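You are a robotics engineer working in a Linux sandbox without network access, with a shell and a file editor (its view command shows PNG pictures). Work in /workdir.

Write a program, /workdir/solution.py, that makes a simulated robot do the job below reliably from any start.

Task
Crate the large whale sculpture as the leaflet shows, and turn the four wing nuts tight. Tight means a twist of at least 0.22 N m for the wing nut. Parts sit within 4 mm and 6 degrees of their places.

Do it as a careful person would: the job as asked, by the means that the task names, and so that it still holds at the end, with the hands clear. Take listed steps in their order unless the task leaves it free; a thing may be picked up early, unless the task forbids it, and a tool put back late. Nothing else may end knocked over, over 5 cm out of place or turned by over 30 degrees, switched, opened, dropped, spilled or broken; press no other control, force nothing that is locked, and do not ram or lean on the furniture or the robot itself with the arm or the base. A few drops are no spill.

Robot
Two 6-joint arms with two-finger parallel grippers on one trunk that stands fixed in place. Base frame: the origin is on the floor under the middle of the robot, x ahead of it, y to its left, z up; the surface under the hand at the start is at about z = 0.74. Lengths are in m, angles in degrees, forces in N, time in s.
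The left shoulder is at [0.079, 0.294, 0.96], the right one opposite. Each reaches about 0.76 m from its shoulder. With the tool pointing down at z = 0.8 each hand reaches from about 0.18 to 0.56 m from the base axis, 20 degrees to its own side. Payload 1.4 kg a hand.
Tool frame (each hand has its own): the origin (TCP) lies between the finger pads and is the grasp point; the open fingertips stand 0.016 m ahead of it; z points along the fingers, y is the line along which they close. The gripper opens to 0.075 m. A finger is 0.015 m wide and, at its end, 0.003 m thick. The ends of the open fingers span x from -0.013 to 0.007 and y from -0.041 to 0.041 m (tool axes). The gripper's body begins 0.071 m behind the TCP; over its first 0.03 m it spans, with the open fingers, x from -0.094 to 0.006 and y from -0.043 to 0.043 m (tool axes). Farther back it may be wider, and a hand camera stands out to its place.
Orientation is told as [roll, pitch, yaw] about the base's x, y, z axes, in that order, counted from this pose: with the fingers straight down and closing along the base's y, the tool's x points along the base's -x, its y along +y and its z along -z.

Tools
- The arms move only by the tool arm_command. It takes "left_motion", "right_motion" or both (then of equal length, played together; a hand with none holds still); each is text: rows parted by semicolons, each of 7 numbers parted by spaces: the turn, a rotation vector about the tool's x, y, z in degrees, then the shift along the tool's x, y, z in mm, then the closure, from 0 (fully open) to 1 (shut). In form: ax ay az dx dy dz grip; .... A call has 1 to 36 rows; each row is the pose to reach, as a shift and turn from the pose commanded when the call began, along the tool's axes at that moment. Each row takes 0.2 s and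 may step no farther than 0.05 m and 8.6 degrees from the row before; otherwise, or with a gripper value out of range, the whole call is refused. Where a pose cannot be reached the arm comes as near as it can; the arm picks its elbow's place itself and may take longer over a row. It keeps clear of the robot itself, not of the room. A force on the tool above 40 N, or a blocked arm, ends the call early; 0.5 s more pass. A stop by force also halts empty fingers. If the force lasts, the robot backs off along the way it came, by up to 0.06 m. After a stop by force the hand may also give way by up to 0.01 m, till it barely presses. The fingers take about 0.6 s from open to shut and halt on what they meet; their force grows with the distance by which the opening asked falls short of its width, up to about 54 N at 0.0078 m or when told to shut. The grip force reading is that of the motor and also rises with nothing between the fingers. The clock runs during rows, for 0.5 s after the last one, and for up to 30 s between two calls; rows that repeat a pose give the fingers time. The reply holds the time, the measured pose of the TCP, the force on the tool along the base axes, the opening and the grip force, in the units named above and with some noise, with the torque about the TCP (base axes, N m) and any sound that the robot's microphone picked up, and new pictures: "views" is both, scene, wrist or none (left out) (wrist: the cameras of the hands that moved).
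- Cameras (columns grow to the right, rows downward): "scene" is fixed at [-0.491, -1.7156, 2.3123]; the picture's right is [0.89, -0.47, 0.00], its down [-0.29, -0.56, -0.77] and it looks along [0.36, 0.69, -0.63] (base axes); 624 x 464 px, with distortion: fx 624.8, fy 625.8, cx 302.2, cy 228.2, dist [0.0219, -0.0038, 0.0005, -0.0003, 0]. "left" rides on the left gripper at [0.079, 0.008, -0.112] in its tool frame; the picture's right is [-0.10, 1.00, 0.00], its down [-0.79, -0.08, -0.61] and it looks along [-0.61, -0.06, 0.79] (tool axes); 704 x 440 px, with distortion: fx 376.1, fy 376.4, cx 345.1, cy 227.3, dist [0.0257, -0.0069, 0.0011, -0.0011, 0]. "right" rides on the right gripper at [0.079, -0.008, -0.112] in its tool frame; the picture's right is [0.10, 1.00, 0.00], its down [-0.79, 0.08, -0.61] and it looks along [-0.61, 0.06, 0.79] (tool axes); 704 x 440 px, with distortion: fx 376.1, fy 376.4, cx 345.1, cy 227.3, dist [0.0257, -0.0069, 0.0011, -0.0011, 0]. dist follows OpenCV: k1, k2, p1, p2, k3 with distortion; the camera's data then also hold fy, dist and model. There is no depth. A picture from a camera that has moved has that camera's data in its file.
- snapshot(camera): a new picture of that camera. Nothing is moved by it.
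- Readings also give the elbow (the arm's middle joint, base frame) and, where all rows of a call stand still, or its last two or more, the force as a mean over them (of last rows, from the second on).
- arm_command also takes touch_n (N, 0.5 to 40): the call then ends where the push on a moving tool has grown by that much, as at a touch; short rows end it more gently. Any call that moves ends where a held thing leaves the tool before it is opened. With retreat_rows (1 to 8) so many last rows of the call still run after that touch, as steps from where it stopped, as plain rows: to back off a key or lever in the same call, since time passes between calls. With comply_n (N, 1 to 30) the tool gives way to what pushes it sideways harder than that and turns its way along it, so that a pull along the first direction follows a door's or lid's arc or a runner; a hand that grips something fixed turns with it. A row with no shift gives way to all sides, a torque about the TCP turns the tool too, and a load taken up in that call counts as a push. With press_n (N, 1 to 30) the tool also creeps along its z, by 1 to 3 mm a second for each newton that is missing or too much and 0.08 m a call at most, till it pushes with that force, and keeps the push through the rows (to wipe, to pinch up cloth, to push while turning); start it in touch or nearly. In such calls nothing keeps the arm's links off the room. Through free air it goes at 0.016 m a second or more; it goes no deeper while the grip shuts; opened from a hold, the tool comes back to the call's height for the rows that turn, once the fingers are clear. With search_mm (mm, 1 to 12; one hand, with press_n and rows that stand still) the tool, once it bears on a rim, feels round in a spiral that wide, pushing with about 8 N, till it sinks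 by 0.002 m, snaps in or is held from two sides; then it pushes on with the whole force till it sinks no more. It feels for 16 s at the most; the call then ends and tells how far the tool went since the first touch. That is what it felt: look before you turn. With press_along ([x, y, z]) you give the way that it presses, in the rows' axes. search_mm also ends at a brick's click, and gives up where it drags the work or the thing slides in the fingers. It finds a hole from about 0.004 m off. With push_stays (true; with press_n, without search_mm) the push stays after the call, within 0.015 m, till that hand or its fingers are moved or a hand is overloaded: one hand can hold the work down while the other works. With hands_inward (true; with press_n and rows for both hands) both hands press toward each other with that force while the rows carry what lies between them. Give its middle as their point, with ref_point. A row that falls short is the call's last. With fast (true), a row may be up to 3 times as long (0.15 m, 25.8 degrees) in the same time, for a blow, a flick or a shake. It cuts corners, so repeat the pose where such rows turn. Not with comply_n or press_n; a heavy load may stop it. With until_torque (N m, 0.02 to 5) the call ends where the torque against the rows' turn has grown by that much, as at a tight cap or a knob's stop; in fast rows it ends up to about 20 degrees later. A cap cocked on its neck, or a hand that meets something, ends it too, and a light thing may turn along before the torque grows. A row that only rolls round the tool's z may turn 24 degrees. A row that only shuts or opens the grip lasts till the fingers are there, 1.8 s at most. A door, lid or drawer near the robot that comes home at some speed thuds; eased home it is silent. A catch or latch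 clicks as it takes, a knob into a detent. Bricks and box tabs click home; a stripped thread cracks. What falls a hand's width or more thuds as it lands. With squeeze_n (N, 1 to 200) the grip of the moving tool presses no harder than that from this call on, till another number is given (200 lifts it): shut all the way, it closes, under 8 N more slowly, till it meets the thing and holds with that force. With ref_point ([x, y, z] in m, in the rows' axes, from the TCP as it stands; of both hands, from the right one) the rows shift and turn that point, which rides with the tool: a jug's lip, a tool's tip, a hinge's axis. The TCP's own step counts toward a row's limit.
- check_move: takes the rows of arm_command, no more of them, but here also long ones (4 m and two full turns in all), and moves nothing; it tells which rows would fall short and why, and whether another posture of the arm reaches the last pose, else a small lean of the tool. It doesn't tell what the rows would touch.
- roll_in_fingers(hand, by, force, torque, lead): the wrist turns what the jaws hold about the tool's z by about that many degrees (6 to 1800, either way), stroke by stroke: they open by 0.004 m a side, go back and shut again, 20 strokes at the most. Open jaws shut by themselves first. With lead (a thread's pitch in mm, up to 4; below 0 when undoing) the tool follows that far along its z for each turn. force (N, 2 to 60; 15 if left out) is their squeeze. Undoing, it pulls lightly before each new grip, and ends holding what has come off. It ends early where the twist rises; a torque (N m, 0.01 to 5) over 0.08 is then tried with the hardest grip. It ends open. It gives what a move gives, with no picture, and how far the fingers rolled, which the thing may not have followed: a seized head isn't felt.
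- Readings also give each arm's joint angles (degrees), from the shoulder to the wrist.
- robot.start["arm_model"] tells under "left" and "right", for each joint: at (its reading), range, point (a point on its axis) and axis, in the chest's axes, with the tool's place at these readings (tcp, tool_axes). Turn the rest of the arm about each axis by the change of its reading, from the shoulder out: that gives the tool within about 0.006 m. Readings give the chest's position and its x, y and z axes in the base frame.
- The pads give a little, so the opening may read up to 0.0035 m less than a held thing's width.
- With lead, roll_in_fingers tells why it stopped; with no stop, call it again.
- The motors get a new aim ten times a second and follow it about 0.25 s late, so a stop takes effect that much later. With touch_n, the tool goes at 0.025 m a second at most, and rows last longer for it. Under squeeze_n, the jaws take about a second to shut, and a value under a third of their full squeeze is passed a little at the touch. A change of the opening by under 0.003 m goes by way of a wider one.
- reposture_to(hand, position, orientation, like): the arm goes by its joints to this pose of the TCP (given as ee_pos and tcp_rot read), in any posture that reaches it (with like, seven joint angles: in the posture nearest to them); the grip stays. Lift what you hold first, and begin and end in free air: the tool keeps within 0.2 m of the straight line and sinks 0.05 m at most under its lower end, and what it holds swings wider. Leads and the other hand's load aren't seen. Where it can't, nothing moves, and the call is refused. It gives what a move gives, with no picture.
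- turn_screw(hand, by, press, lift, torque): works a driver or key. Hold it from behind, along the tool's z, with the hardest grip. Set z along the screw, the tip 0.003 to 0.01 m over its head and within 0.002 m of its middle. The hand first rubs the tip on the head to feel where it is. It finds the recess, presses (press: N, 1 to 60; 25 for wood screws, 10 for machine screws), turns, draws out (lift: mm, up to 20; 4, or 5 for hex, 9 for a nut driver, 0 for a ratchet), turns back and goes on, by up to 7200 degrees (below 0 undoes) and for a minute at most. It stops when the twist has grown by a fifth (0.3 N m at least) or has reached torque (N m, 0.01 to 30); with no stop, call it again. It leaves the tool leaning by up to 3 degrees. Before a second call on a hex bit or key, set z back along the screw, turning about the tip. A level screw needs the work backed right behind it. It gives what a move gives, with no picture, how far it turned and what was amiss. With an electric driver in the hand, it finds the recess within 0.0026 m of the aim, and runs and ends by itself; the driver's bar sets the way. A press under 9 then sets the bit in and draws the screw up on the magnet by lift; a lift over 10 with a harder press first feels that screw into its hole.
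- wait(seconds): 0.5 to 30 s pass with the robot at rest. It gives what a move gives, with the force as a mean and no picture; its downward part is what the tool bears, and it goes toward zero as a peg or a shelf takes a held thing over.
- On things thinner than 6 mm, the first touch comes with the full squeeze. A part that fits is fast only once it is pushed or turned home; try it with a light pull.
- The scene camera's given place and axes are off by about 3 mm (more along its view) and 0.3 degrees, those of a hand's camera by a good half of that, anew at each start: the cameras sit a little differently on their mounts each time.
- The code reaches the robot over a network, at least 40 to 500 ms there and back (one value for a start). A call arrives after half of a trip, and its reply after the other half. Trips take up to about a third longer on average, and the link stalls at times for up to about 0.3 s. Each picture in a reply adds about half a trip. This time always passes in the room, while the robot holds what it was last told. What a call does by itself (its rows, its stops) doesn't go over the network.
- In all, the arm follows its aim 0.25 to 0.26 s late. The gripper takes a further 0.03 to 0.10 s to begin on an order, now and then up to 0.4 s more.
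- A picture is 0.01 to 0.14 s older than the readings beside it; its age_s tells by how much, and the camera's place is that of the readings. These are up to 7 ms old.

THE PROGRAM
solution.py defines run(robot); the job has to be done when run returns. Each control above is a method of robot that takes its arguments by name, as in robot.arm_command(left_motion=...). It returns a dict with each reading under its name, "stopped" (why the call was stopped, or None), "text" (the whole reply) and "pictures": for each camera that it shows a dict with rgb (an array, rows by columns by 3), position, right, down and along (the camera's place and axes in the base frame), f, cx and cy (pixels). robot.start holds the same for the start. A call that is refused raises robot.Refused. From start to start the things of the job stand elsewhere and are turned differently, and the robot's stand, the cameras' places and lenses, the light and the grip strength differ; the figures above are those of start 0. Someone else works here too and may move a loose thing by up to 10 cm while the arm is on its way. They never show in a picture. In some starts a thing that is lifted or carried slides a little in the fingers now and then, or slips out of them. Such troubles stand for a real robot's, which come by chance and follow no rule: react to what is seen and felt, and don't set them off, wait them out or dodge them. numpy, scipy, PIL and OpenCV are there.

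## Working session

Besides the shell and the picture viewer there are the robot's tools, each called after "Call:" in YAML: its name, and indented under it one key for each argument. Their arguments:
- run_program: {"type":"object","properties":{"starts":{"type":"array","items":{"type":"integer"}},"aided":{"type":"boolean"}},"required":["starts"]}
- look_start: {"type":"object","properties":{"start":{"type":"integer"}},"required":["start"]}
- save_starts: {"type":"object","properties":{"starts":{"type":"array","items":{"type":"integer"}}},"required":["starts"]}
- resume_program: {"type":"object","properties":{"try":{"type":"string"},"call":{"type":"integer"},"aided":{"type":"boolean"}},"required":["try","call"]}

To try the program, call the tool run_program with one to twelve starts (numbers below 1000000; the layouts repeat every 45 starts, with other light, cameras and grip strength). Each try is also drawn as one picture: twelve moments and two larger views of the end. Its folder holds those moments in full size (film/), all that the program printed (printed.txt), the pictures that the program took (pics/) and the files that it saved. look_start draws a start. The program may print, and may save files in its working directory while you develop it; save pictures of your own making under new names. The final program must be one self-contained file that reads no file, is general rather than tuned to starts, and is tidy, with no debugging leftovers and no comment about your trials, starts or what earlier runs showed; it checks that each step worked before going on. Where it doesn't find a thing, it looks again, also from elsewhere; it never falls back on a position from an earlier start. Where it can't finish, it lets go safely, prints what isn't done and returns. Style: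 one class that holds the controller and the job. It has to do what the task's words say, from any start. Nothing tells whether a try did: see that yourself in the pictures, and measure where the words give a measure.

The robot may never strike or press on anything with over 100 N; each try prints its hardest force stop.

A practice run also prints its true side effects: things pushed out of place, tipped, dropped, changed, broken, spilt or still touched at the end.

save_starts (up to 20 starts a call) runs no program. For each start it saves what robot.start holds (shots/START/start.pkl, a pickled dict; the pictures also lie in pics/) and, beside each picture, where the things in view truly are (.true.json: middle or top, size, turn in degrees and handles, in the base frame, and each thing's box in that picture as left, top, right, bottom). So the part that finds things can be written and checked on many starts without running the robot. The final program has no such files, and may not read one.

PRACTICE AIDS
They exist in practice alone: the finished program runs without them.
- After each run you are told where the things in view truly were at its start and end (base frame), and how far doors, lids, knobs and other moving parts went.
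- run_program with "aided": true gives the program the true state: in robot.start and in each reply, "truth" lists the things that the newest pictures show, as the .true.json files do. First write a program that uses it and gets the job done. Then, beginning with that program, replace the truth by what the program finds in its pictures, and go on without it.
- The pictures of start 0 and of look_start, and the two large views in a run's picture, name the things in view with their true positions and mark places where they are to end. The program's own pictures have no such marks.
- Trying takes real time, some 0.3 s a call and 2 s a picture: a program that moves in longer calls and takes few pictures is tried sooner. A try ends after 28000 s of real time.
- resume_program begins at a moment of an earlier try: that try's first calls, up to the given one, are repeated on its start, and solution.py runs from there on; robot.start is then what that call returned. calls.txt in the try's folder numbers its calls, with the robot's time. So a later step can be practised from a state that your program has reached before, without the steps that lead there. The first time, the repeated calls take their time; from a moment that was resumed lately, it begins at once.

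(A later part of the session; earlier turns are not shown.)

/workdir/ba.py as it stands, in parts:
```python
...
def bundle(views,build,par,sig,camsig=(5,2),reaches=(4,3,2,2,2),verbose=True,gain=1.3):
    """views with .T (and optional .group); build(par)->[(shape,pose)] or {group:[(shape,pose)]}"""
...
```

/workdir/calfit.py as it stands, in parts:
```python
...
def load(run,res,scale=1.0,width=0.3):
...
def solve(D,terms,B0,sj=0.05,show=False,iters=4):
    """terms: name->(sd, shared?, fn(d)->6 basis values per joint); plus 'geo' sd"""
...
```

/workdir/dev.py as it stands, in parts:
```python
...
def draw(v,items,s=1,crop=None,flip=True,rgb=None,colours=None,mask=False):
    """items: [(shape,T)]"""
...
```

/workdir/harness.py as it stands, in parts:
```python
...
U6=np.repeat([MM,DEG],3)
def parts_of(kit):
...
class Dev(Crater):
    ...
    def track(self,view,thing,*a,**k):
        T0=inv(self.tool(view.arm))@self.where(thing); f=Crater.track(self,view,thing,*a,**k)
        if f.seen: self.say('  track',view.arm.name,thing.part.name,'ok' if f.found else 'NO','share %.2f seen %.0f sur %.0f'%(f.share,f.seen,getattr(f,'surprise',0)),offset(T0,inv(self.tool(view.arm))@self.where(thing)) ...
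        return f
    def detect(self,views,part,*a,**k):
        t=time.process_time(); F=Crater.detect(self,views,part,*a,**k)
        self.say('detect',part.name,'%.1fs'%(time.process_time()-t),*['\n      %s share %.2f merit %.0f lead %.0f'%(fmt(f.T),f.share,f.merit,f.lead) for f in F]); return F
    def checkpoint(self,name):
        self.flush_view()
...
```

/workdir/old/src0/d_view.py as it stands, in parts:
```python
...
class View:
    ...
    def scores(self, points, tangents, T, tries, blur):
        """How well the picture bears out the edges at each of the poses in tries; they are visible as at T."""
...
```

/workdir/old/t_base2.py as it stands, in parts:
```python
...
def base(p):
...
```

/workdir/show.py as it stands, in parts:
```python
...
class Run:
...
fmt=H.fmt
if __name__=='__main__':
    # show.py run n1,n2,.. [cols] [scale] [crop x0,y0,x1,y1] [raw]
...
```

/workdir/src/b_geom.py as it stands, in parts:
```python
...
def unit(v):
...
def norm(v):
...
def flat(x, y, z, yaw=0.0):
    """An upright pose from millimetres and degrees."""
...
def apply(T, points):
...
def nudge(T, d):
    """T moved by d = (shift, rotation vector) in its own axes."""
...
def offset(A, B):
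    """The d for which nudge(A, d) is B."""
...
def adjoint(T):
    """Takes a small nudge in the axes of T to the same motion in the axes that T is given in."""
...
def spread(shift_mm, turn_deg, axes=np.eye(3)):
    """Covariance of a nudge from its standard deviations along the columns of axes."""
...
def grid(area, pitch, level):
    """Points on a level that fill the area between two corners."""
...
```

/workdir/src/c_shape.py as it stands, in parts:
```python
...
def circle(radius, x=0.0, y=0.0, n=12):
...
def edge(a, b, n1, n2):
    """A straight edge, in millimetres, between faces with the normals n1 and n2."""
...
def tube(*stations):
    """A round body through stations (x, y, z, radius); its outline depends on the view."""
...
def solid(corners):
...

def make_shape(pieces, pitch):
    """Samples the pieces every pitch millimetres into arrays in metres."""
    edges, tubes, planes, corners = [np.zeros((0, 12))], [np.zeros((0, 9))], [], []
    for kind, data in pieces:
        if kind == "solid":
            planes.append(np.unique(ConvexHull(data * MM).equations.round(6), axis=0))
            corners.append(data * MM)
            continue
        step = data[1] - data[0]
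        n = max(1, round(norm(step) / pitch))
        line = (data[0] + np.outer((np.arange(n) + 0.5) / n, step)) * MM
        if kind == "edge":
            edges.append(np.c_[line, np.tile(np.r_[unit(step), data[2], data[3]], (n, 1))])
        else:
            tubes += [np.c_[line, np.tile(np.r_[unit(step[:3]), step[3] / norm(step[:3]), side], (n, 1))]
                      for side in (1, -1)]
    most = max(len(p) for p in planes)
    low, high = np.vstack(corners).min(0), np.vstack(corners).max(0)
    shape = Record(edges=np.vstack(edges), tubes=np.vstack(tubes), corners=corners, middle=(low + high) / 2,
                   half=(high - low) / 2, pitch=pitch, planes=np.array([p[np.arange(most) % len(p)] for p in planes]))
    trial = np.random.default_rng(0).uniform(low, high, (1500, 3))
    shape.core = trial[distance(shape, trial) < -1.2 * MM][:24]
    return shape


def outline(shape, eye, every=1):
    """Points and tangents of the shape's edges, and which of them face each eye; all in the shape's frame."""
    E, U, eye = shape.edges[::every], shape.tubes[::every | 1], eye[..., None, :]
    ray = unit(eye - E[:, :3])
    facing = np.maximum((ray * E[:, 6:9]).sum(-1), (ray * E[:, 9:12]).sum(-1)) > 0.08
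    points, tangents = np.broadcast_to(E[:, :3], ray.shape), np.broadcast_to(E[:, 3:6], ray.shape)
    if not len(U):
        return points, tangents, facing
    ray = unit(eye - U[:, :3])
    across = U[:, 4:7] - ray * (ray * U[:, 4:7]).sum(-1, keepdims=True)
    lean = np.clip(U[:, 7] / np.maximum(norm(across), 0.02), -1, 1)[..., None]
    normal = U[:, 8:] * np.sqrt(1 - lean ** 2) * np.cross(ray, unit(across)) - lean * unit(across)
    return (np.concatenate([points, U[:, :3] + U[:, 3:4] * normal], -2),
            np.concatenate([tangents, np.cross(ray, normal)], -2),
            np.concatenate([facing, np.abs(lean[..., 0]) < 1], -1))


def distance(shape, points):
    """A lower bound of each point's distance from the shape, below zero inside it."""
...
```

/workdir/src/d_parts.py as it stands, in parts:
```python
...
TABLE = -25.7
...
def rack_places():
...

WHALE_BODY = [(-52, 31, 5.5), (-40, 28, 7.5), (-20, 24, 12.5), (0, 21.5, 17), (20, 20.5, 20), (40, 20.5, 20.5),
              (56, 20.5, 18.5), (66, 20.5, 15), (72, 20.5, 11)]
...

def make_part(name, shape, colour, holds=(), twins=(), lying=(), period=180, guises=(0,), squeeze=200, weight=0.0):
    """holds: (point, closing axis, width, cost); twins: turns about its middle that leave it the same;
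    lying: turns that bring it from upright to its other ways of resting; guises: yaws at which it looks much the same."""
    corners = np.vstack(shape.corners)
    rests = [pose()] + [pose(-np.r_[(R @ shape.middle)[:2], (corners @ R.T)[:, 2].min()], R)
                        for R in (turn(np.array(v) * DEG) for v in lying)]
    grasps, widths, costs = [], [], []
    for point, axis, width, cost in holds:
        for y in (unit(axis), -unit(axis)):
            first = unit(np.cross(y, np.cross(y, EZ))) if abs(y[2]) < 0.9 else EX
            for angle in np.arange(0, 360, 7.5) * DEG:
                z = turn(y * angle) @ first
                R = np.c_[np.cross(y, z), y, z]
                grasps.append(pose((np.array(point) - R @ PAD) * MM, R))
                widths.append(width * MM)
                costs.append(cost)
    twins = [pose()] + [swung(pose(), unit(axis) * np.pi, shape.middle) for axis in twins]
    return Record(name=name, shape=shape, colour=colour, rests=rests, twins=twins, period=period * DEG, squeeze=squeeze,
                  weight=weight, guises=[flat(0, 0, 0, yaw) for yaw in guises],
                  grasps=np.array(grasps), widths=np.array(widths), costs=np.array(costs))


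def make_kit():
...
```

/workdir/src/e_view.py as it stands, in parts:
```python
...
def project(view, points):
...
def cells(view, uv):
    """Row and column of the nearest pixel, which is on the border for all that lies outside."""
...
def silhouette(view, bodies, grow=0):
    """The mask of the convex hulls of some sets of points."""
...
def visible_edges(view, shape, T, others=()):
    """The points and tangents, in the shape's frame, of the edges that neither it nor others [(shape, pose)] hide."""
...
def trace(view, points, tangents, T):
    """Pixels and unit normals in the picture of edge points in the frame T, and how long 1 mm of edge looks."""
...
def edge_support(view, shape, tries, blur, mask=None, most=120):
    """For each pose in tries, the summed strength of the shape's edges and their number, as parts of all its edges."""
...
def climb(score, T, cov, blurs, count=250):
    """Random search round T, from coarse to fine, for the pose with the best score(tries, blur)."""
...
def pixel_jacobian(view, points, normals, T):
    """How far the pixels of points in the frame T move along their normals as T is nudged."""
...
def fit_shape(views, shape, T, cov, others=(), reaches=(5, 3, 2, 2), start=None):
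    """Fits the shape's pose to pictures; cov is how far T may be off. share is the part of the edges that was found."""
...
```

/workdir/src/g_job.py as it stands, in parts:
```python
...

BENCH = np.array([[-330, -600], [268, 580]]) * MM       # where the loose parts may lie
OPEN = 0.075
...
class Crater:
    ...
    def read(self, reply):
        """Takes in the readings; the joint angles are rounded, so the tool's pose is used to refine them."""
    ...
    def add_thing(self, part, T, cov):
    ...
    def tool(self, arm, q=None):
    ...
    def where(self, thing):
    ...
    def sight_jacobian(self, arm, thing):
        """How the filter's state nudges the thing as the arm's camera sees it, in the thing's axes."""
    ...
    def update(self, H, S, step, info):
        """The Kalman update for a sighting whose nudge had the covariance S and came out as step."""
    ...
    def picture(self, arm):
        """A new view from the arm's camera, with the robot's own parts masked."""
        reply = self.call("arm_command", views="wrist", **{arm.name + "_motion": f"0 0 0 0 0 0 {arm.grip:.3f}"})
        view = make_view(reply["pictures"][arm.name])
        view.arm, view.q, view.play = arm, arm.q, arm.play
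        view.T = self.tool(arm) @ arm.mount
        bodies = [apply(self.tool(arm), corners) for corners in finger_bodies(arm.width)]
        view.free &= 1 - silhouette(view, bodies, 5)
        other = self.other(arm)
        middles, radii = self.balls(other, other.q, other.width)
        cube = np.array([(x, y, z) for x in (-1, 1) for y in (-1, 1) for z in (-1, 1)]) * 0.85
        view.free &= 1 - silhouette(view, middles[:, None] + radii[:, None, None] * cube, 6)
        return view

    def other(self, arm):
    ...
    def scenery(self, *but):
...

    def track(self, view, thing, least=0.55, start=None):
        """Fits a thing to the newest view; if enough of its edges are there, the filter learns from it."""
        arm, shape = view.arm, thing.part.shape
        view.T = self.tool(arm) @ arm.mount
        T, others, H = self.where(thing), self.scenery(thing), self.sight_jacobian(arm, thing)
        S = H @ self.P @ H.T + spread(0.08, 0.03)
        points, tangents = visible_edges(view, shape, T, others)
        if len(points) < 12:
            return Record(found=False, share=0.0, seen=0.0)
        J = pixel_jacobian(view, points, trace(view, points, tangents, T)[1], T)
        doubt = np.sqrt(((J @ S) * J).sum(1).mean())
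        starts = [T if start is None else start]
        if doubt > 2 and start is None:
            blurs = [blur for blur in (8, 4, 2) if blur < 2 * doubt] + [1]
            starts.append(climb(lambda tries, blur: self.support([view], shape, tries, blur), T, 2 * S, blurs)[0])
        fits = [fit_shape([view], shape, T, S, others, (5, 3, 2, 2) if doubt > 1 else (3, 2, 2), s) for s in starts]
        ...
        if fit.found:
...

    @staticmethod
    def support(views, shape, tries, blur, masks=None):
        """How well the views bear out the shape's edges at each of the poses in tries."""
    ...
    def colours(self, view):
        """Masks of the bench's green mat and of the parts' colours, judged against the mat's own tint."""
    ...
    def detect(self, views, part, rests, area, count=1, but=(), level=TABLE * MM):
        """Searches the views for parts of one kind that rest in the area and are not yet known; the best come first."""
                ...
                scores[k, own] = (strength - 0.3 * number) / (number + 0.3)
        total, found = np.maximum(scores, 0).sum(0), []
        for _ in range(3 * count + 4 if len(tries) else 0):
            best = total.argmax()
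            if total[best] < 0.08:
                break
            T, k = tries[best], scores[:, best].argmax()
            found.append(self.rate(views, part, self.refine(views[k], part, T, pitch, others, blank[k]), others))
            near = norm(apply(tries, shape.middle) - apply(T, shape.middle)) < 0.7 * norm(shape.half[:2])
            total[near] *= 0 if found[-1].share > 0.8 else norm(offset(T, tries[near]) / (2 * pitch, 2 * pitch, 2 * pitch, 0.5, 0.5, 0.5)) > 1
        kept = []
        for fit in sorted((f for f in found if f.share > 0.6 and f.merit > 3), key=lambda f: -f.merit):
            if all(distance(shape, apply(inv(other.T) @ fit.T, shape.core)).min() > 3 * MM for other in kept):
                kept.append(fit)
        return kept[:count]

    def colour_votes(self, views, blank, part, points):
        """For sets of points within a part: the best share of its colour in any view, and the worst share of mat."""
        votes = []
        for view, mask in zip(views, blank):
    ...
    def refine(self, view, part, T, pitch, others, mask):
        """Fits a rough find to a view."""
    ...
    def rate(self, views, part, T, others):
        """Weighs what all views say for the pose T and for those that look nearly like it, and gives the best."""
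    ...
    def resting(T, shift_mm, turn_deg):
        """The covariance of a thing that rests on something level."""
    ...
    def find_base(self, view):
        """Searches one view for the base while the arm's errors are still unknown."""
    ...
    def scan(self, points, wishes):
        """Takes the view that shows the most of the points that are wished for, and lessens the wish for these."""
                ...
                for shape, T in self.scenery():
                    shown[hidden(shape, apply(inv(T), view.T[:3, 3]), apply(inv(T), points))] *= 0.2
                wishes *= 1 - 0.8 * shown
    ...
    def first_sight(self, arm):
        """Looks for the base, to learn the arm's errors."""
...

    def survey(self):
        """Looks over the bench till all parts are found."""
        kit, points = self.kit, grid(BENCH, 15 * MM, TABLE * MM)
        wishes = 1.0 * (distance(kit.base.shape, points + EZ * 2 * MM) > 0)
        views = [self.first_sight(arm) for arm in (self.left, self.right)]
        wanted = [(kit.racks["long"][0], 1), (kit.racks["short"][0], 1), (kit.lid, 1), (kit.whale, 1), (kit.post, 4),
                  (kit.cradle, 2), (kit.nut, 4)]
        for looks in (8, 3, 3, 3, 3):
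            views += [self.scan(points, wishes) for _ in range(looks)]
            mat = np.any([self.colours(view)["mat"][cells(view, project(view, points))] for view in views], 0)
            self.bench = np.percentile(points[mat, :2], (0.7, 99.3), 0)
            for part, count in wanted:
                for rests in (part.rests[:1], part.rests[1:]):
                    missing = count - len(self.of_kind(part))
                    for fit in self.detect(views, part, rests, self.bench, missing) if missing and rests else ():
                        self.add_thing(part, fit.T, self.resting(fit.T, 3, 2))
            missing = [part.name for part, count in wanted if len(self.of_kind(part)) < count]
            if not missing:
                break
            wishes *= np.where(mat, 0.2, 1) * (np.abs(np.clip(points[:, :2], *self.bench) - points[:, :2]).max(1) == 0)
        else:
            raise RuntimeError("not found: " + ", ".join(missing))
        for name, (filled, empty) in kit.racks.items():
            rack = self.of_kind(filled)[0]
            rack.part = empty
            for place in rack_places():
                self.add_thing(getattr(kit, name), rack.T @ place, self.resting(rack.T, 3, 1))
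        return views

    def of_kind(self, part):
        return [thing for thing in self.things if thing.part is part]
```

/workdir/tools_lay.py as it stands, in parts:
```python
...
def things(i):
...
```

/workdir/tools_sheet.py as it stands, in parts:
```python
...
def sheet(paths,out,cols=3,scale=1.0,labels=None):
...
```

View /workdir/tmp/a.png

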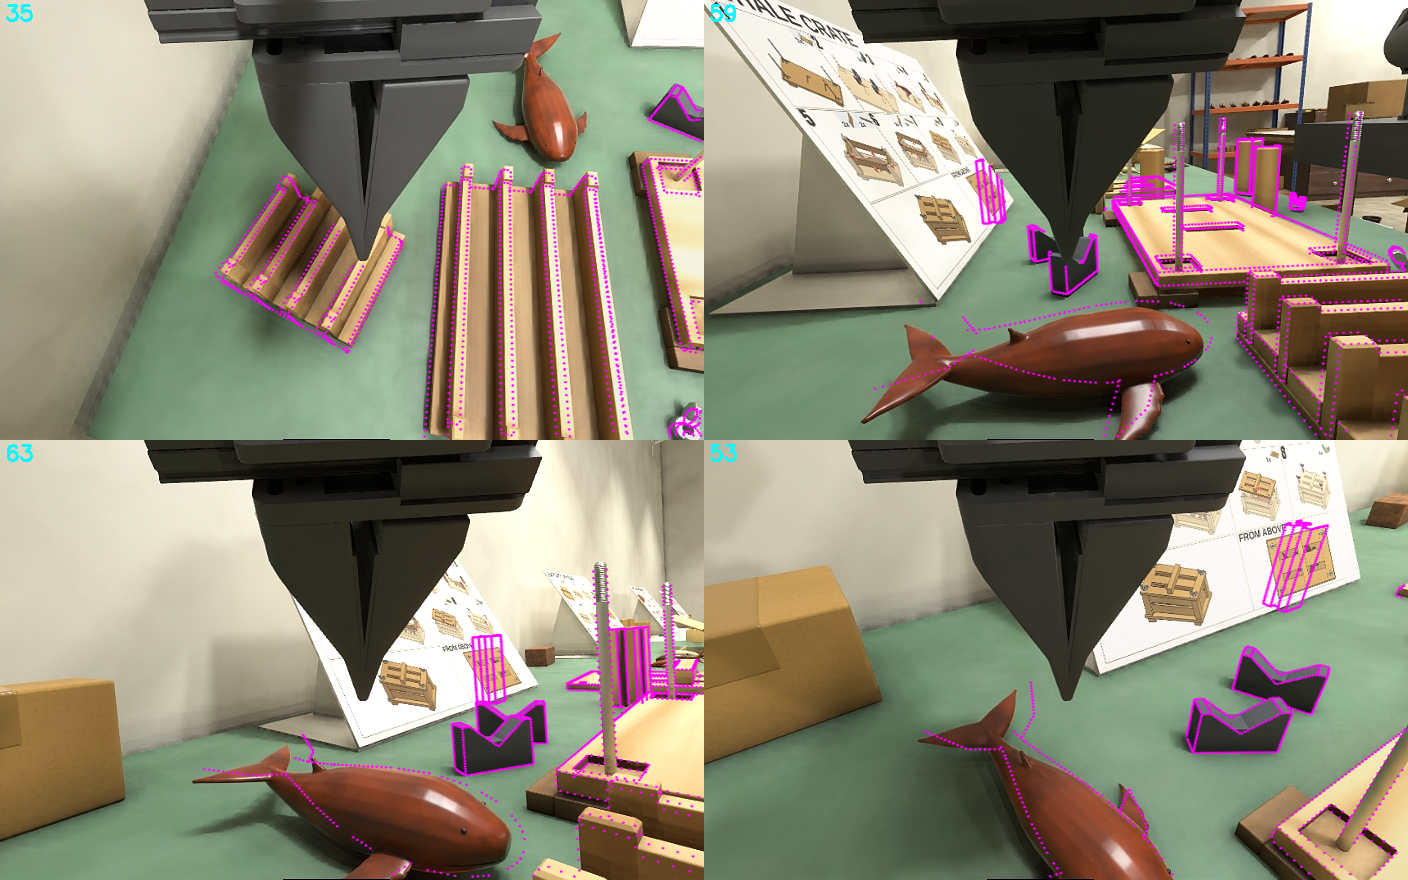

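```bash
cd /workdir && python - <<'E'
p='src/g_job.py'; s=open(p).read()
a=s.index("    def track(self"); b=s.index("    @staticmethod\n    def support(")
s=s[:a]+'''    def track(self, view, thing, least=0.6, start=None):
        """Fits a thing to the newest view; if enough of its edges are there, the filter learns from it."""
        arm, shape = view.arm, thing.part.shape
        view.T = self.tool(arm) @ arm.mount
        T, others, H = self.where(thing), self.scenery(thing), self.sight_jacobian(arm, thing)
        S = H @ self.P @ H.T + spread(0.08, 0.03)
        points, tangents = visible_edges(view, shape, T, others)
        if len(points) < 12:
            return Record(found=False, share=0.0, seen=0.0)
        J = pixel_jacobian(view, points, trace(view, points, tangents, T)[1], T)
        doubt = np.sqrt(((J @ S) * J).sum(1).mean())
        fits = [fit_shape([view], shape, T, S, others, (5, 3, 2, 2) if doubt > 1 else (3, 2, 2), start)]
        for widen in (2, 6, 12) if start is None else ():
            if max(fit.share for fit in fits) > 0.93 - 0.005 * widen:
                break
            cov = widen * S + spread(0.15 * widen ** 0.5, 0.03)
            blurs = [blur for blur in (8, 4, 2) if blur < 1.5 * widen ** 0.5 * max(doubt, 0.7)] + [1]
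            mask = view.free & 1 - self.cover(view, thing)
            start = climb(lambda tries, blur: self.support([view], shape, tries, blur, [mask]), T, cov, blurs)[0]
            fits.append(fit_shape([view], shape, T, cov, others, (3, 2, 2), start))
        for fit in fits:
            fit.step = offset(T, fit.T)
            fit.surprise = fit.step @ np.linalg.solve(S, fit.step)
        fit = max(fits, key=lambda f: f.share - 0.001 * f.surprise)
        fit.found = fit.share > least + 0.002 * fit.surprise and fit.seen > 10
        if fit.found:
            if fit.surprise > 25:
                self.doubt(arm, thing, fit.surprise / 12)
                return self.track(view, thing, least, fit.T)
            info = fit.info * min(1.0, (100 / fit.seen) ** 0.5) * fit.share ** 6
            self.update(H, S, fit.step, info @ np.linalg.inv(np.eye(6) + spread(0.05, 0.02) @ info))
        return fit

    def doubt(self, arm, thing, factor):
        """Widens the filter's doubt about an arm and a thing after a sighting that it did not expect."""
        scale = np.ones(len(self.P))
        scale[arm.at:arm.at + ARM_STATES] = scale[thing.at:thing.at + 6] = factor ** 0.5
        self.P = self.P * np.outer(scale, scale)

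    def cover(self, view, thing):
        """The mask of the things that are nearer to the camera than this one, or stand on it."""
        eye = view.T[:3, 3]
        far = np.inf if thing is self.base else norm(apply(self.where(thing), thing.part.shape.middle) - eye)
        bodies = [apply(T, corners) for shape, T in self.scenery(thing, self.base) for corners in shape.corners]
        return silhouette(view, [body for body in bodies if norm(body.mean(0) - eye) < far])

'''+s[b:]
a=s.index("    def survey(self"); b=s.index("    def of_kind(")
s=s[:a]+'''    def survey(self):
        """Looks over the bench till all parts are found."""
        kit, points = self.kit, grid(BENCH, 15 * MM, TABLE * MM + 2 * MM)
        wishes = 1.0 * (distance(kit.base.shape, points) > 0)
        views = [self.first_sight(arm) for arm in (self.left, self.right)]
        for looks in (8, 3, 3, 3, 3):
            views += [self.scan(points, wishes) for _ in range(looks)]
            mat = np.any([self.colours(view)["mat"][cells(view, project(view, points))] for view in views], 0)
            self.bench = np.percentile(points[mat, :2], (0.7, 99.3), 0)
            missing = self.identify(views)
            if not missing:
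                break
            inside = (np.clip(points[:, :2], *self.bench) == points[:, :2]).all(1)
            free = np.min([distance(shape, apply(inv(T), points)) for shape, T in self.scenery()], 0) > 5 * MM
            wishes = np.where(mat, 0.05, 1) * inside * free * (wishes + 0.05)
        else:
            raise RuntimeError("not found: " + ", ".join(missing))
        for name, (filled, empty) in kit.racks.items():
            rack = self.of_kind(filled)[0]
            rack.part = empty
            for place in rack_places():
                self.add_thing(getattr(kit, name), rack.T @ place, self.resting(rack.T, 3, 1))

    def identify(self, views):
        """Searches the views for the parts that are not yet known, the large ones first; names those still missing."""
        kit = self.kit
        wanted = [(kit.racks["long"][0], 1), (kit.racks["short"][0], 1), (kit.lid, 1), (kit.whale, 1), (kit.post, 4),
                  (kit.cradle, 2), (kit.nut, 4)]
        for view in views:
            view.T = self.tool(view.arm, view.q) @ view.arm.mount
        for part, count in wanted:
            for view in views if len(self.of_kind(part)) < count else ():
                self.align(view)
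            for rests in (part.rests[:1], part.rests[1:]):
                missing = count - len(self.of_kind(part))
                for fit in self.detect(views, part, rests, self.bench, missing) if missing and rests else ():
                    self.add_thing(part, fit.T, self.resting(fit.T, 3, 2))
        return [part.name for part, count in wanted if len(self.of_kind(part)) < count]

    def align(self, view):
        """Corrects an earlier view's camera by the large things that it shows, each taken once."""
        for thing in self.things:
            if norm(thing.part.shape.half) > 0.08 and thing.at not in view.aligned:
                view.aligned.add(thing.at)
                shape, A = thing.part.shape, adjoint(inv(thing.T) @ view.T)
                cov, others = A @ view.doubt @ A.T, self.scenery(thing)
                if len(visible_edges(view, shape, thing.T, others)[0]) > 60:
                    start = climb(lambda tries, blur: self.support([view], shape, tries, blur), thing.T, cov, (3, 2, 1), 150)[0]
                    fit = max((fit_shape([view], shape, thing.T, cov, others, (3, 2), s) for s in (start, thing.T)),
                              key=lambda f: f.share)
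                    if fit.share > 0.8:
                        view.T = thing.T @ inv(fit.T) @ view.T
                        view.doubt = np.linalg.inv(np.linalg.inv(view.doubt) + 0.02 * A.T @ fit.info @ A)

'''+s[b:]
s=s.replace("view.arm, view.q, view.play = arm, arm.q, arm.play","view.arm, view.q, view.aligned, view.doubt = arm, arm.q, set(), spread(1.5, 0.35)")
s=s.replace('''            view.T = self.tool(view.arm, view.q) @ view.arm.mount
''','''            view.T = view.T if view.aligned else self.tool(view.arm, view.q) @ view.arm.mount
''')
s=s.replace("apply(inv(T), points))] *= 0.2","apply(inv(T), points))] *= 0.4")
s=s.replace("BENCH = np.array([[-330, -600], [268, 580]])","BENCH = np.array([[-260, -600], [268, 580]])")
open(p,'w').write(s)
E
cat > replay.py <<'E'
from show import *
class Fake:
    class Refused(Exception): pass
    def __init__(s,R):
        s.R=R; i=int(R.dir.split('start')[-1]); s.start=start(i) if os.path.exists('/workdir/shots/%d'%i) else R.start
    def arm_command(s,**k): return s.cur
def replay(name,upto=10**9,verbose=True,kit=None):
    R=Run(name,kit); r=Fake(R); J=Crater(r); J.kit=R.kit; J.base.part=R.kit.base; shots={x['n']:x for x in R.shots}; first=set(); views=[]
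    for n,control,a,o,tools,aims in R.log:
        if n>upto: break
        if n not in shots: J.read(o); continue
        v=R.view(n); arm=getattr(J,v.sh['arm'])
        r.cur=dict(o,pictures={arm.name:dict(rgb=v.rgb,f=v.f[0],fy=v.f[1],cx=v.c[0],cy=v.c[1],dist=v.dist)})
        v=J.picture(arm); v.n=n; T0=J.tool(arm); t=time.time()
        if arm.name not in first:
            ok=J.find_base(v); 
            if ok: first.add(arm.name)
            else: print('base not found',n); continue
        else:
            f=J.track(v,J.base)
            if verbose and f.seen: print(n,arm.name,f.found,'share %.2f seen %.0f sur %.0f'%(f.share,f.seen,f.surprise),(offset(T0,J.tool(arm))/U6).round(2),'%.2fs'%(time.time()-t))
        v.T=J.tool(arm)@arm.mount; v.slopes={}; views.append(v)
    return J,views
def ident(J,views,verbose=True):
    points=grid(BENCH,0.015,TABLE*MM)
    mat=np.any([J.colours(view)["mat"][cells(view,project(view,points))] for view in views],0)
    J.bench=np.percentile(points[mat,:2],(0.7,99.3),0)
    od=Crater.detect
    def det(self,views,part,*a,**k):
        t=time.time(); F=od(self,views,part,*a,**k)
        if verbose: print(part.name,'%.1fs'%(time.time()-t),*['\n      %s share %.2f merit %.0f lead %.0f'%(fmt(f.T),f.share,f.merit,f.lead) for f in F])
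        return F
    Crater.detect=det
    try: return J.identify(views)
    finally: Crater.detect=od
if __name__=='__main__':
    J,views=replay(sys.argv[1]); print(ident(J,views[:int(sys.argv[2])]))
    sheet([draw(v,J.scenery()) for v in views[:12]],'tmp/a.png',4,0.5,[v.n for v in views])
E
python replay.py 010_start3 10
```

```text
8 right True share 0.97 seen 595 sur 4 [-0.16 -0.76  0.62 -0.71 -0.18  0.09] 0.11s
11 left True share 0.92 seen 132 sur 3 [ 2.51  1.54  0.57  0.21 -0.27 -0.28] 0.01s
13 left True share 0.98 seen 219 sur 9 [ 4.38 -2.75  0.49 -0.01  0.21  0.06] 0.07s
16 right True share 0.96 seen 170 sur 1 [ 0.66  1.18 -0.08 -0.07  0.06 -0.02] 0.01s
18 right True share 0.91 seen 84 sur 0 [ 0.91  0.5  -0.02 -0.01 -0.05 -0.  ] 0.06s
24 right True share 0.94 seen 477 sur 1 [-0.28  0.62  0.64 -0.27 -0.07 -0.01] 0.02s
26 right True share 0.96 seen 172 sur 0 [-0.23 -0.09 -0.81 -0.04 -0.1   0.02] 0.01s
35 left True share 0.78 seen 174 sur 1 [ 0.36 -0.14 -0.13  0.06  0.31 -0.11] 0.16s
37 left True share 0.99 seen 182 sur 20 [ 3.36  1.54  0.21  0.    0.06 -0.  ] 0.03s
39 left True share 0.98 seen 180 sur 2 [ 0.32  0.06  0.02  0.05 -0.04 -0.01] 0.01s
41 left True share 0.99 seen 180 sur 2 [ 0.1   0.15  0.09 -0.02 -0.02 -0.02] 0.01s
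43 left True share 0.99 seen 179 sur 10 [ 0.45 -0.36  0.03  0.04 -0.03  0.03] 0.01s
45 left True share 0.99 seen 181 sur 6 [ 0.1   0.18  0.1  -0.03 -0.02 -0.02] 0.01s
53 left True share 1.00 seen 123 sur 13 [-0.91 -4.73 -2.35  0.35  0.04 -0.15] 0.10s
55 left True share 0.91 seen 11 sur 0 [-0.96 -0.22  0.2   0.01 -0.06 -0.01] 0.09s
59 left True share 0.95 seen 582 sur 11 [-2.49  2.07  1.88  0.5  -0.24 -0.17] 0.08s
63 left True share 0.95 seen 249 sur 2 [-0.58  0.71  1.2   0.12 -0.05  0.12] 0.01s
66 right True share 0.80 seen 181 sur 2 [-0.   -0.08  0.09  0.09  0.38  0.09] 0.16s
68 right True share 0.82 seen 499 sur 2 [-0.37  0.95  0.63  0.01 -0.07 -0.1 ] 0.17s
70 right True share 0.94 seen 218 sur 1 [-0.25  0.26 -0.04 -0.02 -0.18  0.08] 0.01s
long rack 3.0s 
      (-65.1 250.5 -26.1|0.1 -0.1 -0.1) share 0.92 merit 874 lead 874
short rack 1.6s 
      (-49.2 435.6 -23.8|-0.3 0.1 161.6) share 0.97 merit 464 lead 464
lid 1.5s 
      (75.8 -378.6 -26.9|-0.0 -0.1 2.1) share 0.94 merit 886 lead 886
whale 0.6s 
      (163.1 226.4 -25.3|0.2 0.0 -170.5) share 0.66 merit 67 lead 67
post 1.9s 
      (108.2 -187.3 -27.1|-0.0 -0.1 71.6) share 0.94 merit 308 lead 71 
      (-121.9 -111.8 -25.9|-0.1 0.2 152.8) share 0.95 merit 277 lead 65
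post 1.5s 
      (275.6 -145.7 -11.8|104.6 -90.0 -16.4) share 0.68 merit 103 lead 20
cradle 1.0s 
      (164.5 14.5 -25.5|0.0 -0.2 24.5) share 0.95 merit 129 lead 129 
      (146.2 87.3 -25.1|0.2 -0.0 58.7) share 0.94 merit 124 lead 124
nut 1.1s 
      (-177.2 -129.8 -25.3|0.0 0.0 75.0) share 0.92 merit 72 lead 72 
      (-141.0 143.1 -25.8|0.1 0.0 164.6) share 0.89 merit 70 lead 70 
      (-201.8 54.3 -25.7|-0.0 -0.0 111.6) share 0.90 merit 56 lead 56 
      (-141.2 99.5 -25.7|0.0 -0.0 156.6) share 0.88 merit 54 lead 54
['post']
```

```bash
cd /workdir && python - <<'E'
p='src/g_job.py'; s=open(p).read()
a=s.index("        for widen in (2, 6, 12) if start"); b=s.index("        for fit in fits:\n            fit.step")
s=s[:a]+'''        if start is None and fits[0].share < 0.92:
            cov = 4 * S + spread(0.3, 0.03)
            sizes, ways = np.linalg.eigh(np.linalg.cholesky(cov).T @ J.T @ J @ np.linalg.cholesky(cov) / len(J))
            ways = (np.linalg.cholesky(cov) @ ways / np.sqrt(np.maximum(sizes, 1))).T[-3:]
            starts = [nudge(T, way * pixels_off) for way in ways for pixels_off in (3, -3)]
            mask = view.free & 1 - self.cover(view, thing)
            blurs = [blur for blur in (8, 4, 2) if blur < 3 * max(doubt, 0.7)] + [1]
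            starts.append(climb(lambda tries, blur: self.support([view], shape, tries, blur, [mask]), T, cov, blurs)[0])
            fits += [fit_shape([view], shape, T, cov, others, (3, 2, 2), start) for start in starts]
'''+s[b:]
open(p,'w').write(s)
E
cat > t_x.py <<'E'
from replay import *
J,views=replay('010_start3',35); views=views[:10]; print(ident(J,views,False))
part=J.kit.post; J.things=[t for t in J.things if t.part is not part]
for T in (flat(424-409.5,-353+162,TABLE,-130),flat(-168,-261.6,TABLE,-150)):
    for v in views:
        c=J.colour_votes([v],[v.free],part,apply(T,part.shape.core[:16])); st,nu=edge_support(v,part.shape,T[None],3,None,60)
        f=fit_shape([v],part.shape,T,spread(1.5,0.7),J.scenery(),(3,2))
        print(v.n,c.round(2),st.round(2),nu.round(2),'%.2f %.0f'%(f.share,f.seen))
E
python t_x.py
```

```text
8 right True share 0.97 seen 595 sur 4 [-0.19 -0.77  0.71 -0.72 -0.19  0.09] 0.24s
11 left True share 0.93 seen 132 sur 3 [ 2.51  1.54  0.58  0.21 -0.27 -0.28] 0.01s
13 left True share 0.97 seen 219 sur 9 [ 4.46 -2.97  0.54 -0.05  0.2   0.03] 0.14s
16 right True share 0.96 seen 170 sur 1 [ 0.68  1.2  -0.09 -0.07  0.06 -0.01] 0.01s
18 right True share 0.92 seen 84 sur 1 [ 1.12  0.38 -0.47 -0.04 -0.11  0.01] 0.16s
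24 right True share 0.93 seen 477 sur 1 [-0.15  0.61  0.63 -0.28 -0.07 -0.02] 0.02s
26 right True share 0.96 seen 172 sur 0 [-0.24  0.01 -0.69 -0.02 -0.09  0.01] 0.01s
35 left True share 0.98 seen 177 sur 7 [ 4.31  1.54 -0.05  0.08  0.36 -0.08] 0.15s
['whale', 'post']
3 [1. 0.] [0.61] [1.] 0.93 84
6 [0.44 0.  ] [0.41] [0.62] 0.94 82
8 [0.19 0.  ] [0.14] [0.19] 0.98 23
11 [0. 0.] [0.] [0.] 0.00 0
13 [0. 0.] [0.] [0.] 0.00 0
16 [1. 0.] [0.78] [1.] 0.96 187
18 [0.44 0.  ] [0.3] [0.59] 0.99 70
21 [0. 0.] [0.] [0.] 0.00 0
24 [0. 0.] [0.] [0.] 0.00 0
26 [1. 0.] [0.63] [1.] 1.00 146
3 [0. 0.] [0.] [0.] 0.00 0
6 [0. 0.] [0.] [0.] 0.00 0
8 [1. 0.] [0.76] [1.] 0.95 108
11 [0.38 0.  ] [0.18] [0.24] 0.71 23
13 [0. 0.] [0.] [0.] 0.00 0
16 [1. 0.] [0.81] [1.] 1.00 106
18 [0. 0.] [0.] [0.] 0.00 0
21 [0. 0.] [0.] [0.] 0.00 0
24 [1. 0.] [0.83] [1.] 0.95 171
26 [0. 0.] [0.] [0.] 0.00 0
```

```bash
cd /workdir && python - <<'E'
p='src/g_job.py'; s=open(p).read()
a=s.index("        total, found = np.maximum(scores, 0).sum(0), []"); b=s.index("    def colour_votes(")
s=s[:a]+'''        total, found = np.maximum(scores, 0).sum(0), []
        for _ in range(4 * count + 5 if len(tries) else 0):
            best = total.argmax()
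            if total[best] < 0.08 or sum(fit.share > 0.86 for fit in found) >= count:
                break
            T, k = tries[best], scores[:, best].argmax()
            fit = self.rate(views, part, self.refine(views[k], part, T, pitch, others, blank[k]), others)
            found.append(fit)
            if fit.share > 0.86:
                total[distance(shape, apply(inv(fit.T) @ tries, shape.core[:8])).min(1) < 4 * MM] = 0
            total[norm(offset(T, tries) / np.repeat([2.5 * pitch, 0.5], 3)) < 1] = 0
        kept = []
        for fit in sorted((f for f in found if f.share > 0.76 and f.merit > 8), key=lambda f: -f.merit):
            if all(distance(shape, apply(inv(other.T) @ fit.T, shape.core)).min() > 1 * MM for other in kept):
                kept.append(fit)
        return kept[:count]

'''+s[b:]
open(p,'w').write(s)

p='src/c_shape.py'; s=open(p).read()
s=s.replace('''def make_shape(pieces, pitch):
    """Samples the pieces every pitch millimetres into arrays in metres."""''','''def make_shape(pieces, pitch, wide=1.0):
    """Samples the pieces every pitch millimetres into arrays in metres; its tubes are so much wider along y."""''')
s=s.replace("half=(high - low) / 2, pitch=pitch, planes=","half=(high - low) / 2, pitch=pitch, stretch=np.array([1, wide, 1]),\n                   planes=")
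s=s.replace("    ray = unit(eye - U[:, :3])\n","    ray = unit(eye / shape.stretch - U[:, :3])\n")
s=s.replace("np.concatenate([points, U[:, :3] + U[:, 3:4] * normal], -2)","np.concatenate([points, (U[:, :3] + U[:, 3:4] * normal) * shape.stretch], -2)")
s=s.replace("np.concatenate([tangents, np.cross(ray, normal)], -2)","np.concatenate([tangents, np.cross(ray, normal) * shape.stretch], -2)")
open(p,'w').write(s)

p='src/d_parts.py'; s=open(p).read()
a=s.index("WHALE_BODY = "); b=s.index("def make_part(")
s=s[:a]+'''WHALE_BODY = [(-55, 32, 4.5), (-40, 28.5, 7.0), (-20, 24, 12.5), (0, 21.5, 18), (20, 20.5, 20), (40, 20.5, 20.3),
              (54, 20, 18.5), (66, 19, 15), (74, 18.5, 11.5), (79, 18, 8)]
WHALE_FINS = [[(49, 23, 10), (44, 32, 6), (31, 44, 3), (12, 50, 1.5), (22, 38, 4), (27, 22, 10)],
              [(-50, 5, 32), (-62, 21, 33.5), (-82, 38, 35), (-75, 18, 34), (-70, 0, 33)]]
WHALE_WIDE = 1.13


def whale_shape(body=WHALE_BODY, fins=WHALE_FINS, wide=WHALE_WIDE):
    """Its head points along +x."""
    pieces = tube(*[(x, 0, z, r) for x, z, r in body])
    rings = [[(x, y * wide, z + up) for y, up in circle(0.97 * r, n=10)] for x, z, r in [*body[::2], (83, 18, 4)]]
    for a, b in zip(rings, rings[1:]):
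        pieces += solid(a + b)
    for fin in fins:
        for s in (1, -1):
            points = np.array(fin, float) * (1, s, 1)
            pieces += [piece for a, b in zip(points, points[1:]) for piece in edge(a, b, EZ, -EZ)]
            pieces += solid(np.vstack([points + 0.3 * EZ, points - 0.3 * EZ]))
    return make_shape(pieces, 3.0, wide)


'''+s[b:]
open(p,'w').write(s)
E
cat > t_w.py <<'E'
from replay import *
from ba import bundle
from tools_lay import things
D={}
for run,i in (('010_start3',3),('010_start7',7),('010_start0',0)):
    J,views=replay(run,verbose=False); print(ident(J,views[:12],i!=3))
    tr=things(i); lid=[t for t in tr if 'cradle' in t['name']]
    off=np.mean([t['centre'] for t in lid],0)-np.mean([t.T[:3,3] for t in J.of_kind(J.kit.cradle)],0)
    w=[t for t in tr if 'whale' in t['name']][0]; c=(np.array(w['centre'])-off)/MM
    W=flat(c[0],c[1],TABLE,w['yaw']); print('base',off,fmt(W))
    for v in views[12:]: J.align(v)
    keep=[]; last=None
    for v in views:
        if last is not None and norm(last.T[:3,3]-v.T[:3,3])<0.01: continue
        last=v
        v.slopes={}; v.masks=None; v.arm=None; v.group=i; keep.append(v)
    D[i]=(W,[(t.part.name,t.T) for t in J.things],keep)
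pickle.dump(D,open('tmp/whale.pkl','wb'))
E
python t_w.py
```

```text
['whale']
base [ 0.41 -0.16  0.78] (160.6 226.5 -25.7|0.0 0.0 -169.0)
long rack 4.0s 
      (-78.2 244.6 -27.1|-0.3 -0.2 -2.1) share 0.88 merit 1048 lead 1048
short rack 2.0s 
      (-108.4 450.8 -25.4|0.1 -0.0 5.9) share 0.90 merit 682 lead 682
lid 2.4s 
      (68.2 -418.2 -25.1|0.0 0.1 103.7) share 0.86 merit 684 lead 684
whale 0.8s
post 1.6s 
      (-152.8 -89.6 -26.7|-0.1 0.0 179.2) share 0.88 merit 243 lead 72 
      (43.6 -197.4 -25.6|0.0 -0.1 -32.6) share 0.91 merit 185 lead 61 
      (150.3 -161.2 -25.7|0.2 -0.1 -90.8) share 0.95 merit 165 lead 53 
      (125.1 -224.3 -25.4|0.0 -0.1 -9.0) share 0.96 merit 134 lead 41
cradle 0.7s 
      (164.9 -20.9 -25.5|-0.1 0.1 97.9) share 0.92 merit 118 lead 118 
      (127.9 167.3 -26.0|-0.2 0.0 105.0) share 0.89 merit 95 lead 95
nut 1.7s 
      (-95.9 -192.3 -25.5|-0.0 0.1 116.0) share 0.86 merit 88 lead 88 
      (-158.7 -182.5 -25.6|0.0 0.0 9.3) share 0.82 merit 76 lead 76 
      (-150.7 104.9 -25.8|0.1 0.0 54.7) share 0.89 merit 75 lead 75 
      (-141.6 18.5 -25.8|-0.0 0.0 45.8) share 0.87 merit 66 lead 66
['whale']
base [ 0.46 -0.01  0.78] (169.9 338.7 -25.7|0.0 0.0 -22.0)
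long rack 5.6s 
      (-72.1 253.9 -27.2|0.2 -0.2 -3.0) share 0.98 merit 1398 lead 1398
short rack 2.5s 
      (-61.5 435.4 -26.0|0.7 -0.4 21.7) share 0.94 merit 676 lead 676
lid 3.1s 
      (6.9 -479.5 -24.7|-0.2 -0.1 -0.2) share 0.94 merit 600 lead 600
whale 1.1s
post 4.2s 
      (138.3 -199.5 -25.9|0.1 0.0 42.2) share 0.96 merit 281 lead 165 
      (-100.2 -254.2 -25.9|0.0 -0.0 -165.5) share 0.95 merit 183 lead 40 
      (-127.0 -31.6 -26.4|-0.0 -0.1 -14.6) share 0.80 merit 181 lead 8
post 4.4s
cradle 1.5s 
      (164.4 111.6 -25.1|-0.0 -0.1 48.9) share 0.92 merit 145 lead 145 
      (174.8 5.0 -24.7|0.1 -0.1 141.1) share 0.95 merit 131 lead 131
nut 1.9s 
      (-176.9 72.9 -25.8|0.0 0.0 146.5) share 0.79 merit 92 lead 92 
      (184.2 200.4 -25.9|-0.0 0.1 110.8) share 0.82 merit 71 lead 71 
      (139.3 -284.2 -25.7|0.0 0.0 73.4) share 0.84 merit 48 lead 48
['whale', 'post', 'nut']
base [ 0.36 -0.06  0.78] (163.6 383.3 -25.7|0.0 0.0 130.0)
```

```bash
cd /workdir && cat > t_w2.py <<'E'
from show import *
from ba import bundle
D=pickle.load(open('tmp/whale.pkl','rb')); K=make_kit(); PP=H.parts_of(K)
B=np.array(WHALE_BODY,float); F=[np.array(f,float) for f in WHALE_FINS]
par={'wide':WHALE_WIDE}; sig={'wide':0.05}
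for k,(x,z,r) in enumerate(B): par[f'z{k}']=z; par[f'r{k}']=r; sig[f'z{k}']=1.5; sig[f'r{k}']=1.5
for j,f in enumerate(F):
    for k,p in enumerate(f):
        for a in range(3):
            par[f'f{j}{k}{a}']=p[a]; 
            if not(j==1 and k==4 and a==1): sig[f'f{j}{k}{a}']=2.0 if not (k in(0,5) and a==1) else 0.01
for i in D:
    for a in 'xyw': par[f'{a}_{i}']=0.; sig[f'{a}_{i}']=0.7
    par[f'h_{i}']=0.; sig[f'h_{i}']=0.5
cache={}
def parts(p):
    return [(B[k,0],p[f'z{k}'],p[f'r{k}']) for k in range(len(B))],[[[p[f'f{j}{k}{a}'] for a in range(3)] for k in range(len(f))] for j,f in enumerate(F)],p['wide']
def build(p):
    sh=whale_shape(*parts(p))
    return {i:[(sh,D[i][0]@flat(p[f'x_{i}'],p[f'y_{i}'],p[f'h_{i}'],p[f'w_{i}']))] for i in D}
views=[]
for i,(W,th,V) in D.items():
    sh=build(par)[i][0][0]
    for v in V:
        bodies=[apply(T,c) for n,T in th for c in PP[n].shape.corners if norm(apply(T,c).mean(0)-v.T[:3,3])<norm(W[:3,3]-v.T[:3,3])]
        v.free=v.free&1-silhouette(v,bodies,3)
        n=len(visible_edges(v,sh,W)[0]); 
        if n>60 and norm(W[:3,3]-v.T[:3,3])<0.55: views.append(v)
print([(v.group,v.n) for v in views])
par=bundle(views,build,par,sig,(0.8,0.1),(7,6,5,4,3,3,2,2),gain=1.2)
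b,f,w=parts(par); print('WHALE_BODY =',[tuple(round(float(x),1) for x in r) for r in b]); print('WHALE_FINS =',[[tuple(round(float(x),1) for x in r) for r in q] for q in f]); print(w)
it=build(par); ims=[]
for v in views:
    c=project(v,apply(it[v.group][0][1],(0,0,0.02))); r=float(np.clip(0.1*376/norm(v.T[:3,3]-it[v.group][0][1][:3,3]),60,200))
    im=draw(v,it[v.group],180/r,(c[0]-r,c[1]-r*.8,c[0]+r,c[1]+r*.8)); ims.append(im)
sheet(ims[:20],'tmp/a.png',4)
E
python t_w2.py
```

```text
[(3, 3), (3, 13), (3, 35), (3, 53), (3, 55), (3, 57), (3, 59), (3, 61), (3, 63), (7, 11), (7, 13), (7, 23), (7, 27), (7, 47), (0, 15), (0, 24), (0, 29), (0, 41)]
rms 1.432 n 796; rms 1.040 n 952; rms 0.781 n 1079; rms 0.636 n 1076; rms 0.517 n 964; rms 0.506 n 988; rms 0.383 n 802; rms 0.378 n 798; 
 {'wide': (1.11, 0.01), 'z0': (31.43, 0.68), 'r0': (3.59, 0.25), 'z1': (27.4, 0.64), 'r1': (6.53, 0.19), 'z2': (20.59, 0.41), 'r2': (11.47, 0.18), 'z3': (20.73, 0.38), 'r3': (16.99, 0.18), 'z4': (19.67, 0.4), 'r4': (19.86, 0.19), 'z5': (20.59, 0.38), 'r5': (19.89, 0.18), 'z6': (19.2, 0.38), 'r6': (18.94, 0.17), 'z7': (17.87, 0.4), 'r7': (14.3, 0.23), 'z8': (17.83, 0.46), 'r8': (10.08, 0.28), 'z9': (18.46, 0.75), 'r9': (5.96, 0.48), 'f000': (50.35, 0.51), 'f001': (23.0, 0.01), 'f002': (11.87, 0.61), 'f010': (44.6, 0.66), 'f011': (34.18, 0.64), 'f012': (8.87, 0.57), 'f020': (32.9, 0.8), 'f021': (43.35, 0.4), 'f022': (5.58, 0.51), 'f030': (9.4, 0.69), 'f031': (50.87, 0.34), 'f032': (2.83, 0.5), 'f040': (20.61, 1.36), 'f041': (36.86, 1.51), 'f042': (3.59, 1.17), 'f050': (29.34, 0.64), 'f051': (22.0, 0.01), 'f052': (12.13, 0.72), 'f100': (-51.74, 0.45), 'f101': (5.0, 0.01), 'f102': (28.85, 0.41), 'f110': (-62.49, 0.76), 'f111': (21.96, 0.79), 'f112': (31.03, 0.39), 'f120': (-80.65, 0.56), 'f121':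 (37.94, 0.54), 'f122': (33.99, 0.38), 'f130': (-76.03, 0.59), 'f131': (18.43, 1.71), 'f132': (31.79, 0.47), 'f140': (-70.42, 0.43), 'f142': (31.8, 0.46), 'x_3': (-0.61, 0.41), 'y_3': (0.41, 0.31), 'w_3': (0.16, 0.09), 'h_3': (-0.58, 0.36), 'x_7': (-0.39, 0.51), 'y_7': (0.59, 0.44), 'w_7': (-0.26, 0.13), 'h_7': (-0.2, 0.43), 'x_0': (0.49, 0.49), 'y_0': (-0.6, 0.48), 'w_0': (-0.66, 0.15), 'h_0': (-0.17, 0.43)}
WHALE_BODY = [(-55.0, 31.4, 3.6), (-40.0, 27.4, 6.5), (-20.0, 20.6, 11.5), (0.0, 20.7, 17.0), (20.0, 19.7, 19.9), (40.0, 20.6, 19.9), (54.0, 19.2, 18.9), (66.0, 17.9, 14.3), (74.0, 17.8, 10.1), (79.0, 18.5, 6.0)]
WHALE_FINS = [[(50.3, 23.0, 11.9), (44.6, 34.2, 8.9), (32.9, 43.3, 5.6), (9.4, 50.9, 2.8), (20.6, 36.9, 3.6), (29.3, 22.0, 12.1)], [(-51.7, 5.0, 28.9), (-62.5, 22.0, 31.0), (-80.6, 37.9, 34.0), (-76.0, 18.4, 31.8), (-70.4, 0.0, 31.8)]]
1.1129467482685975
```

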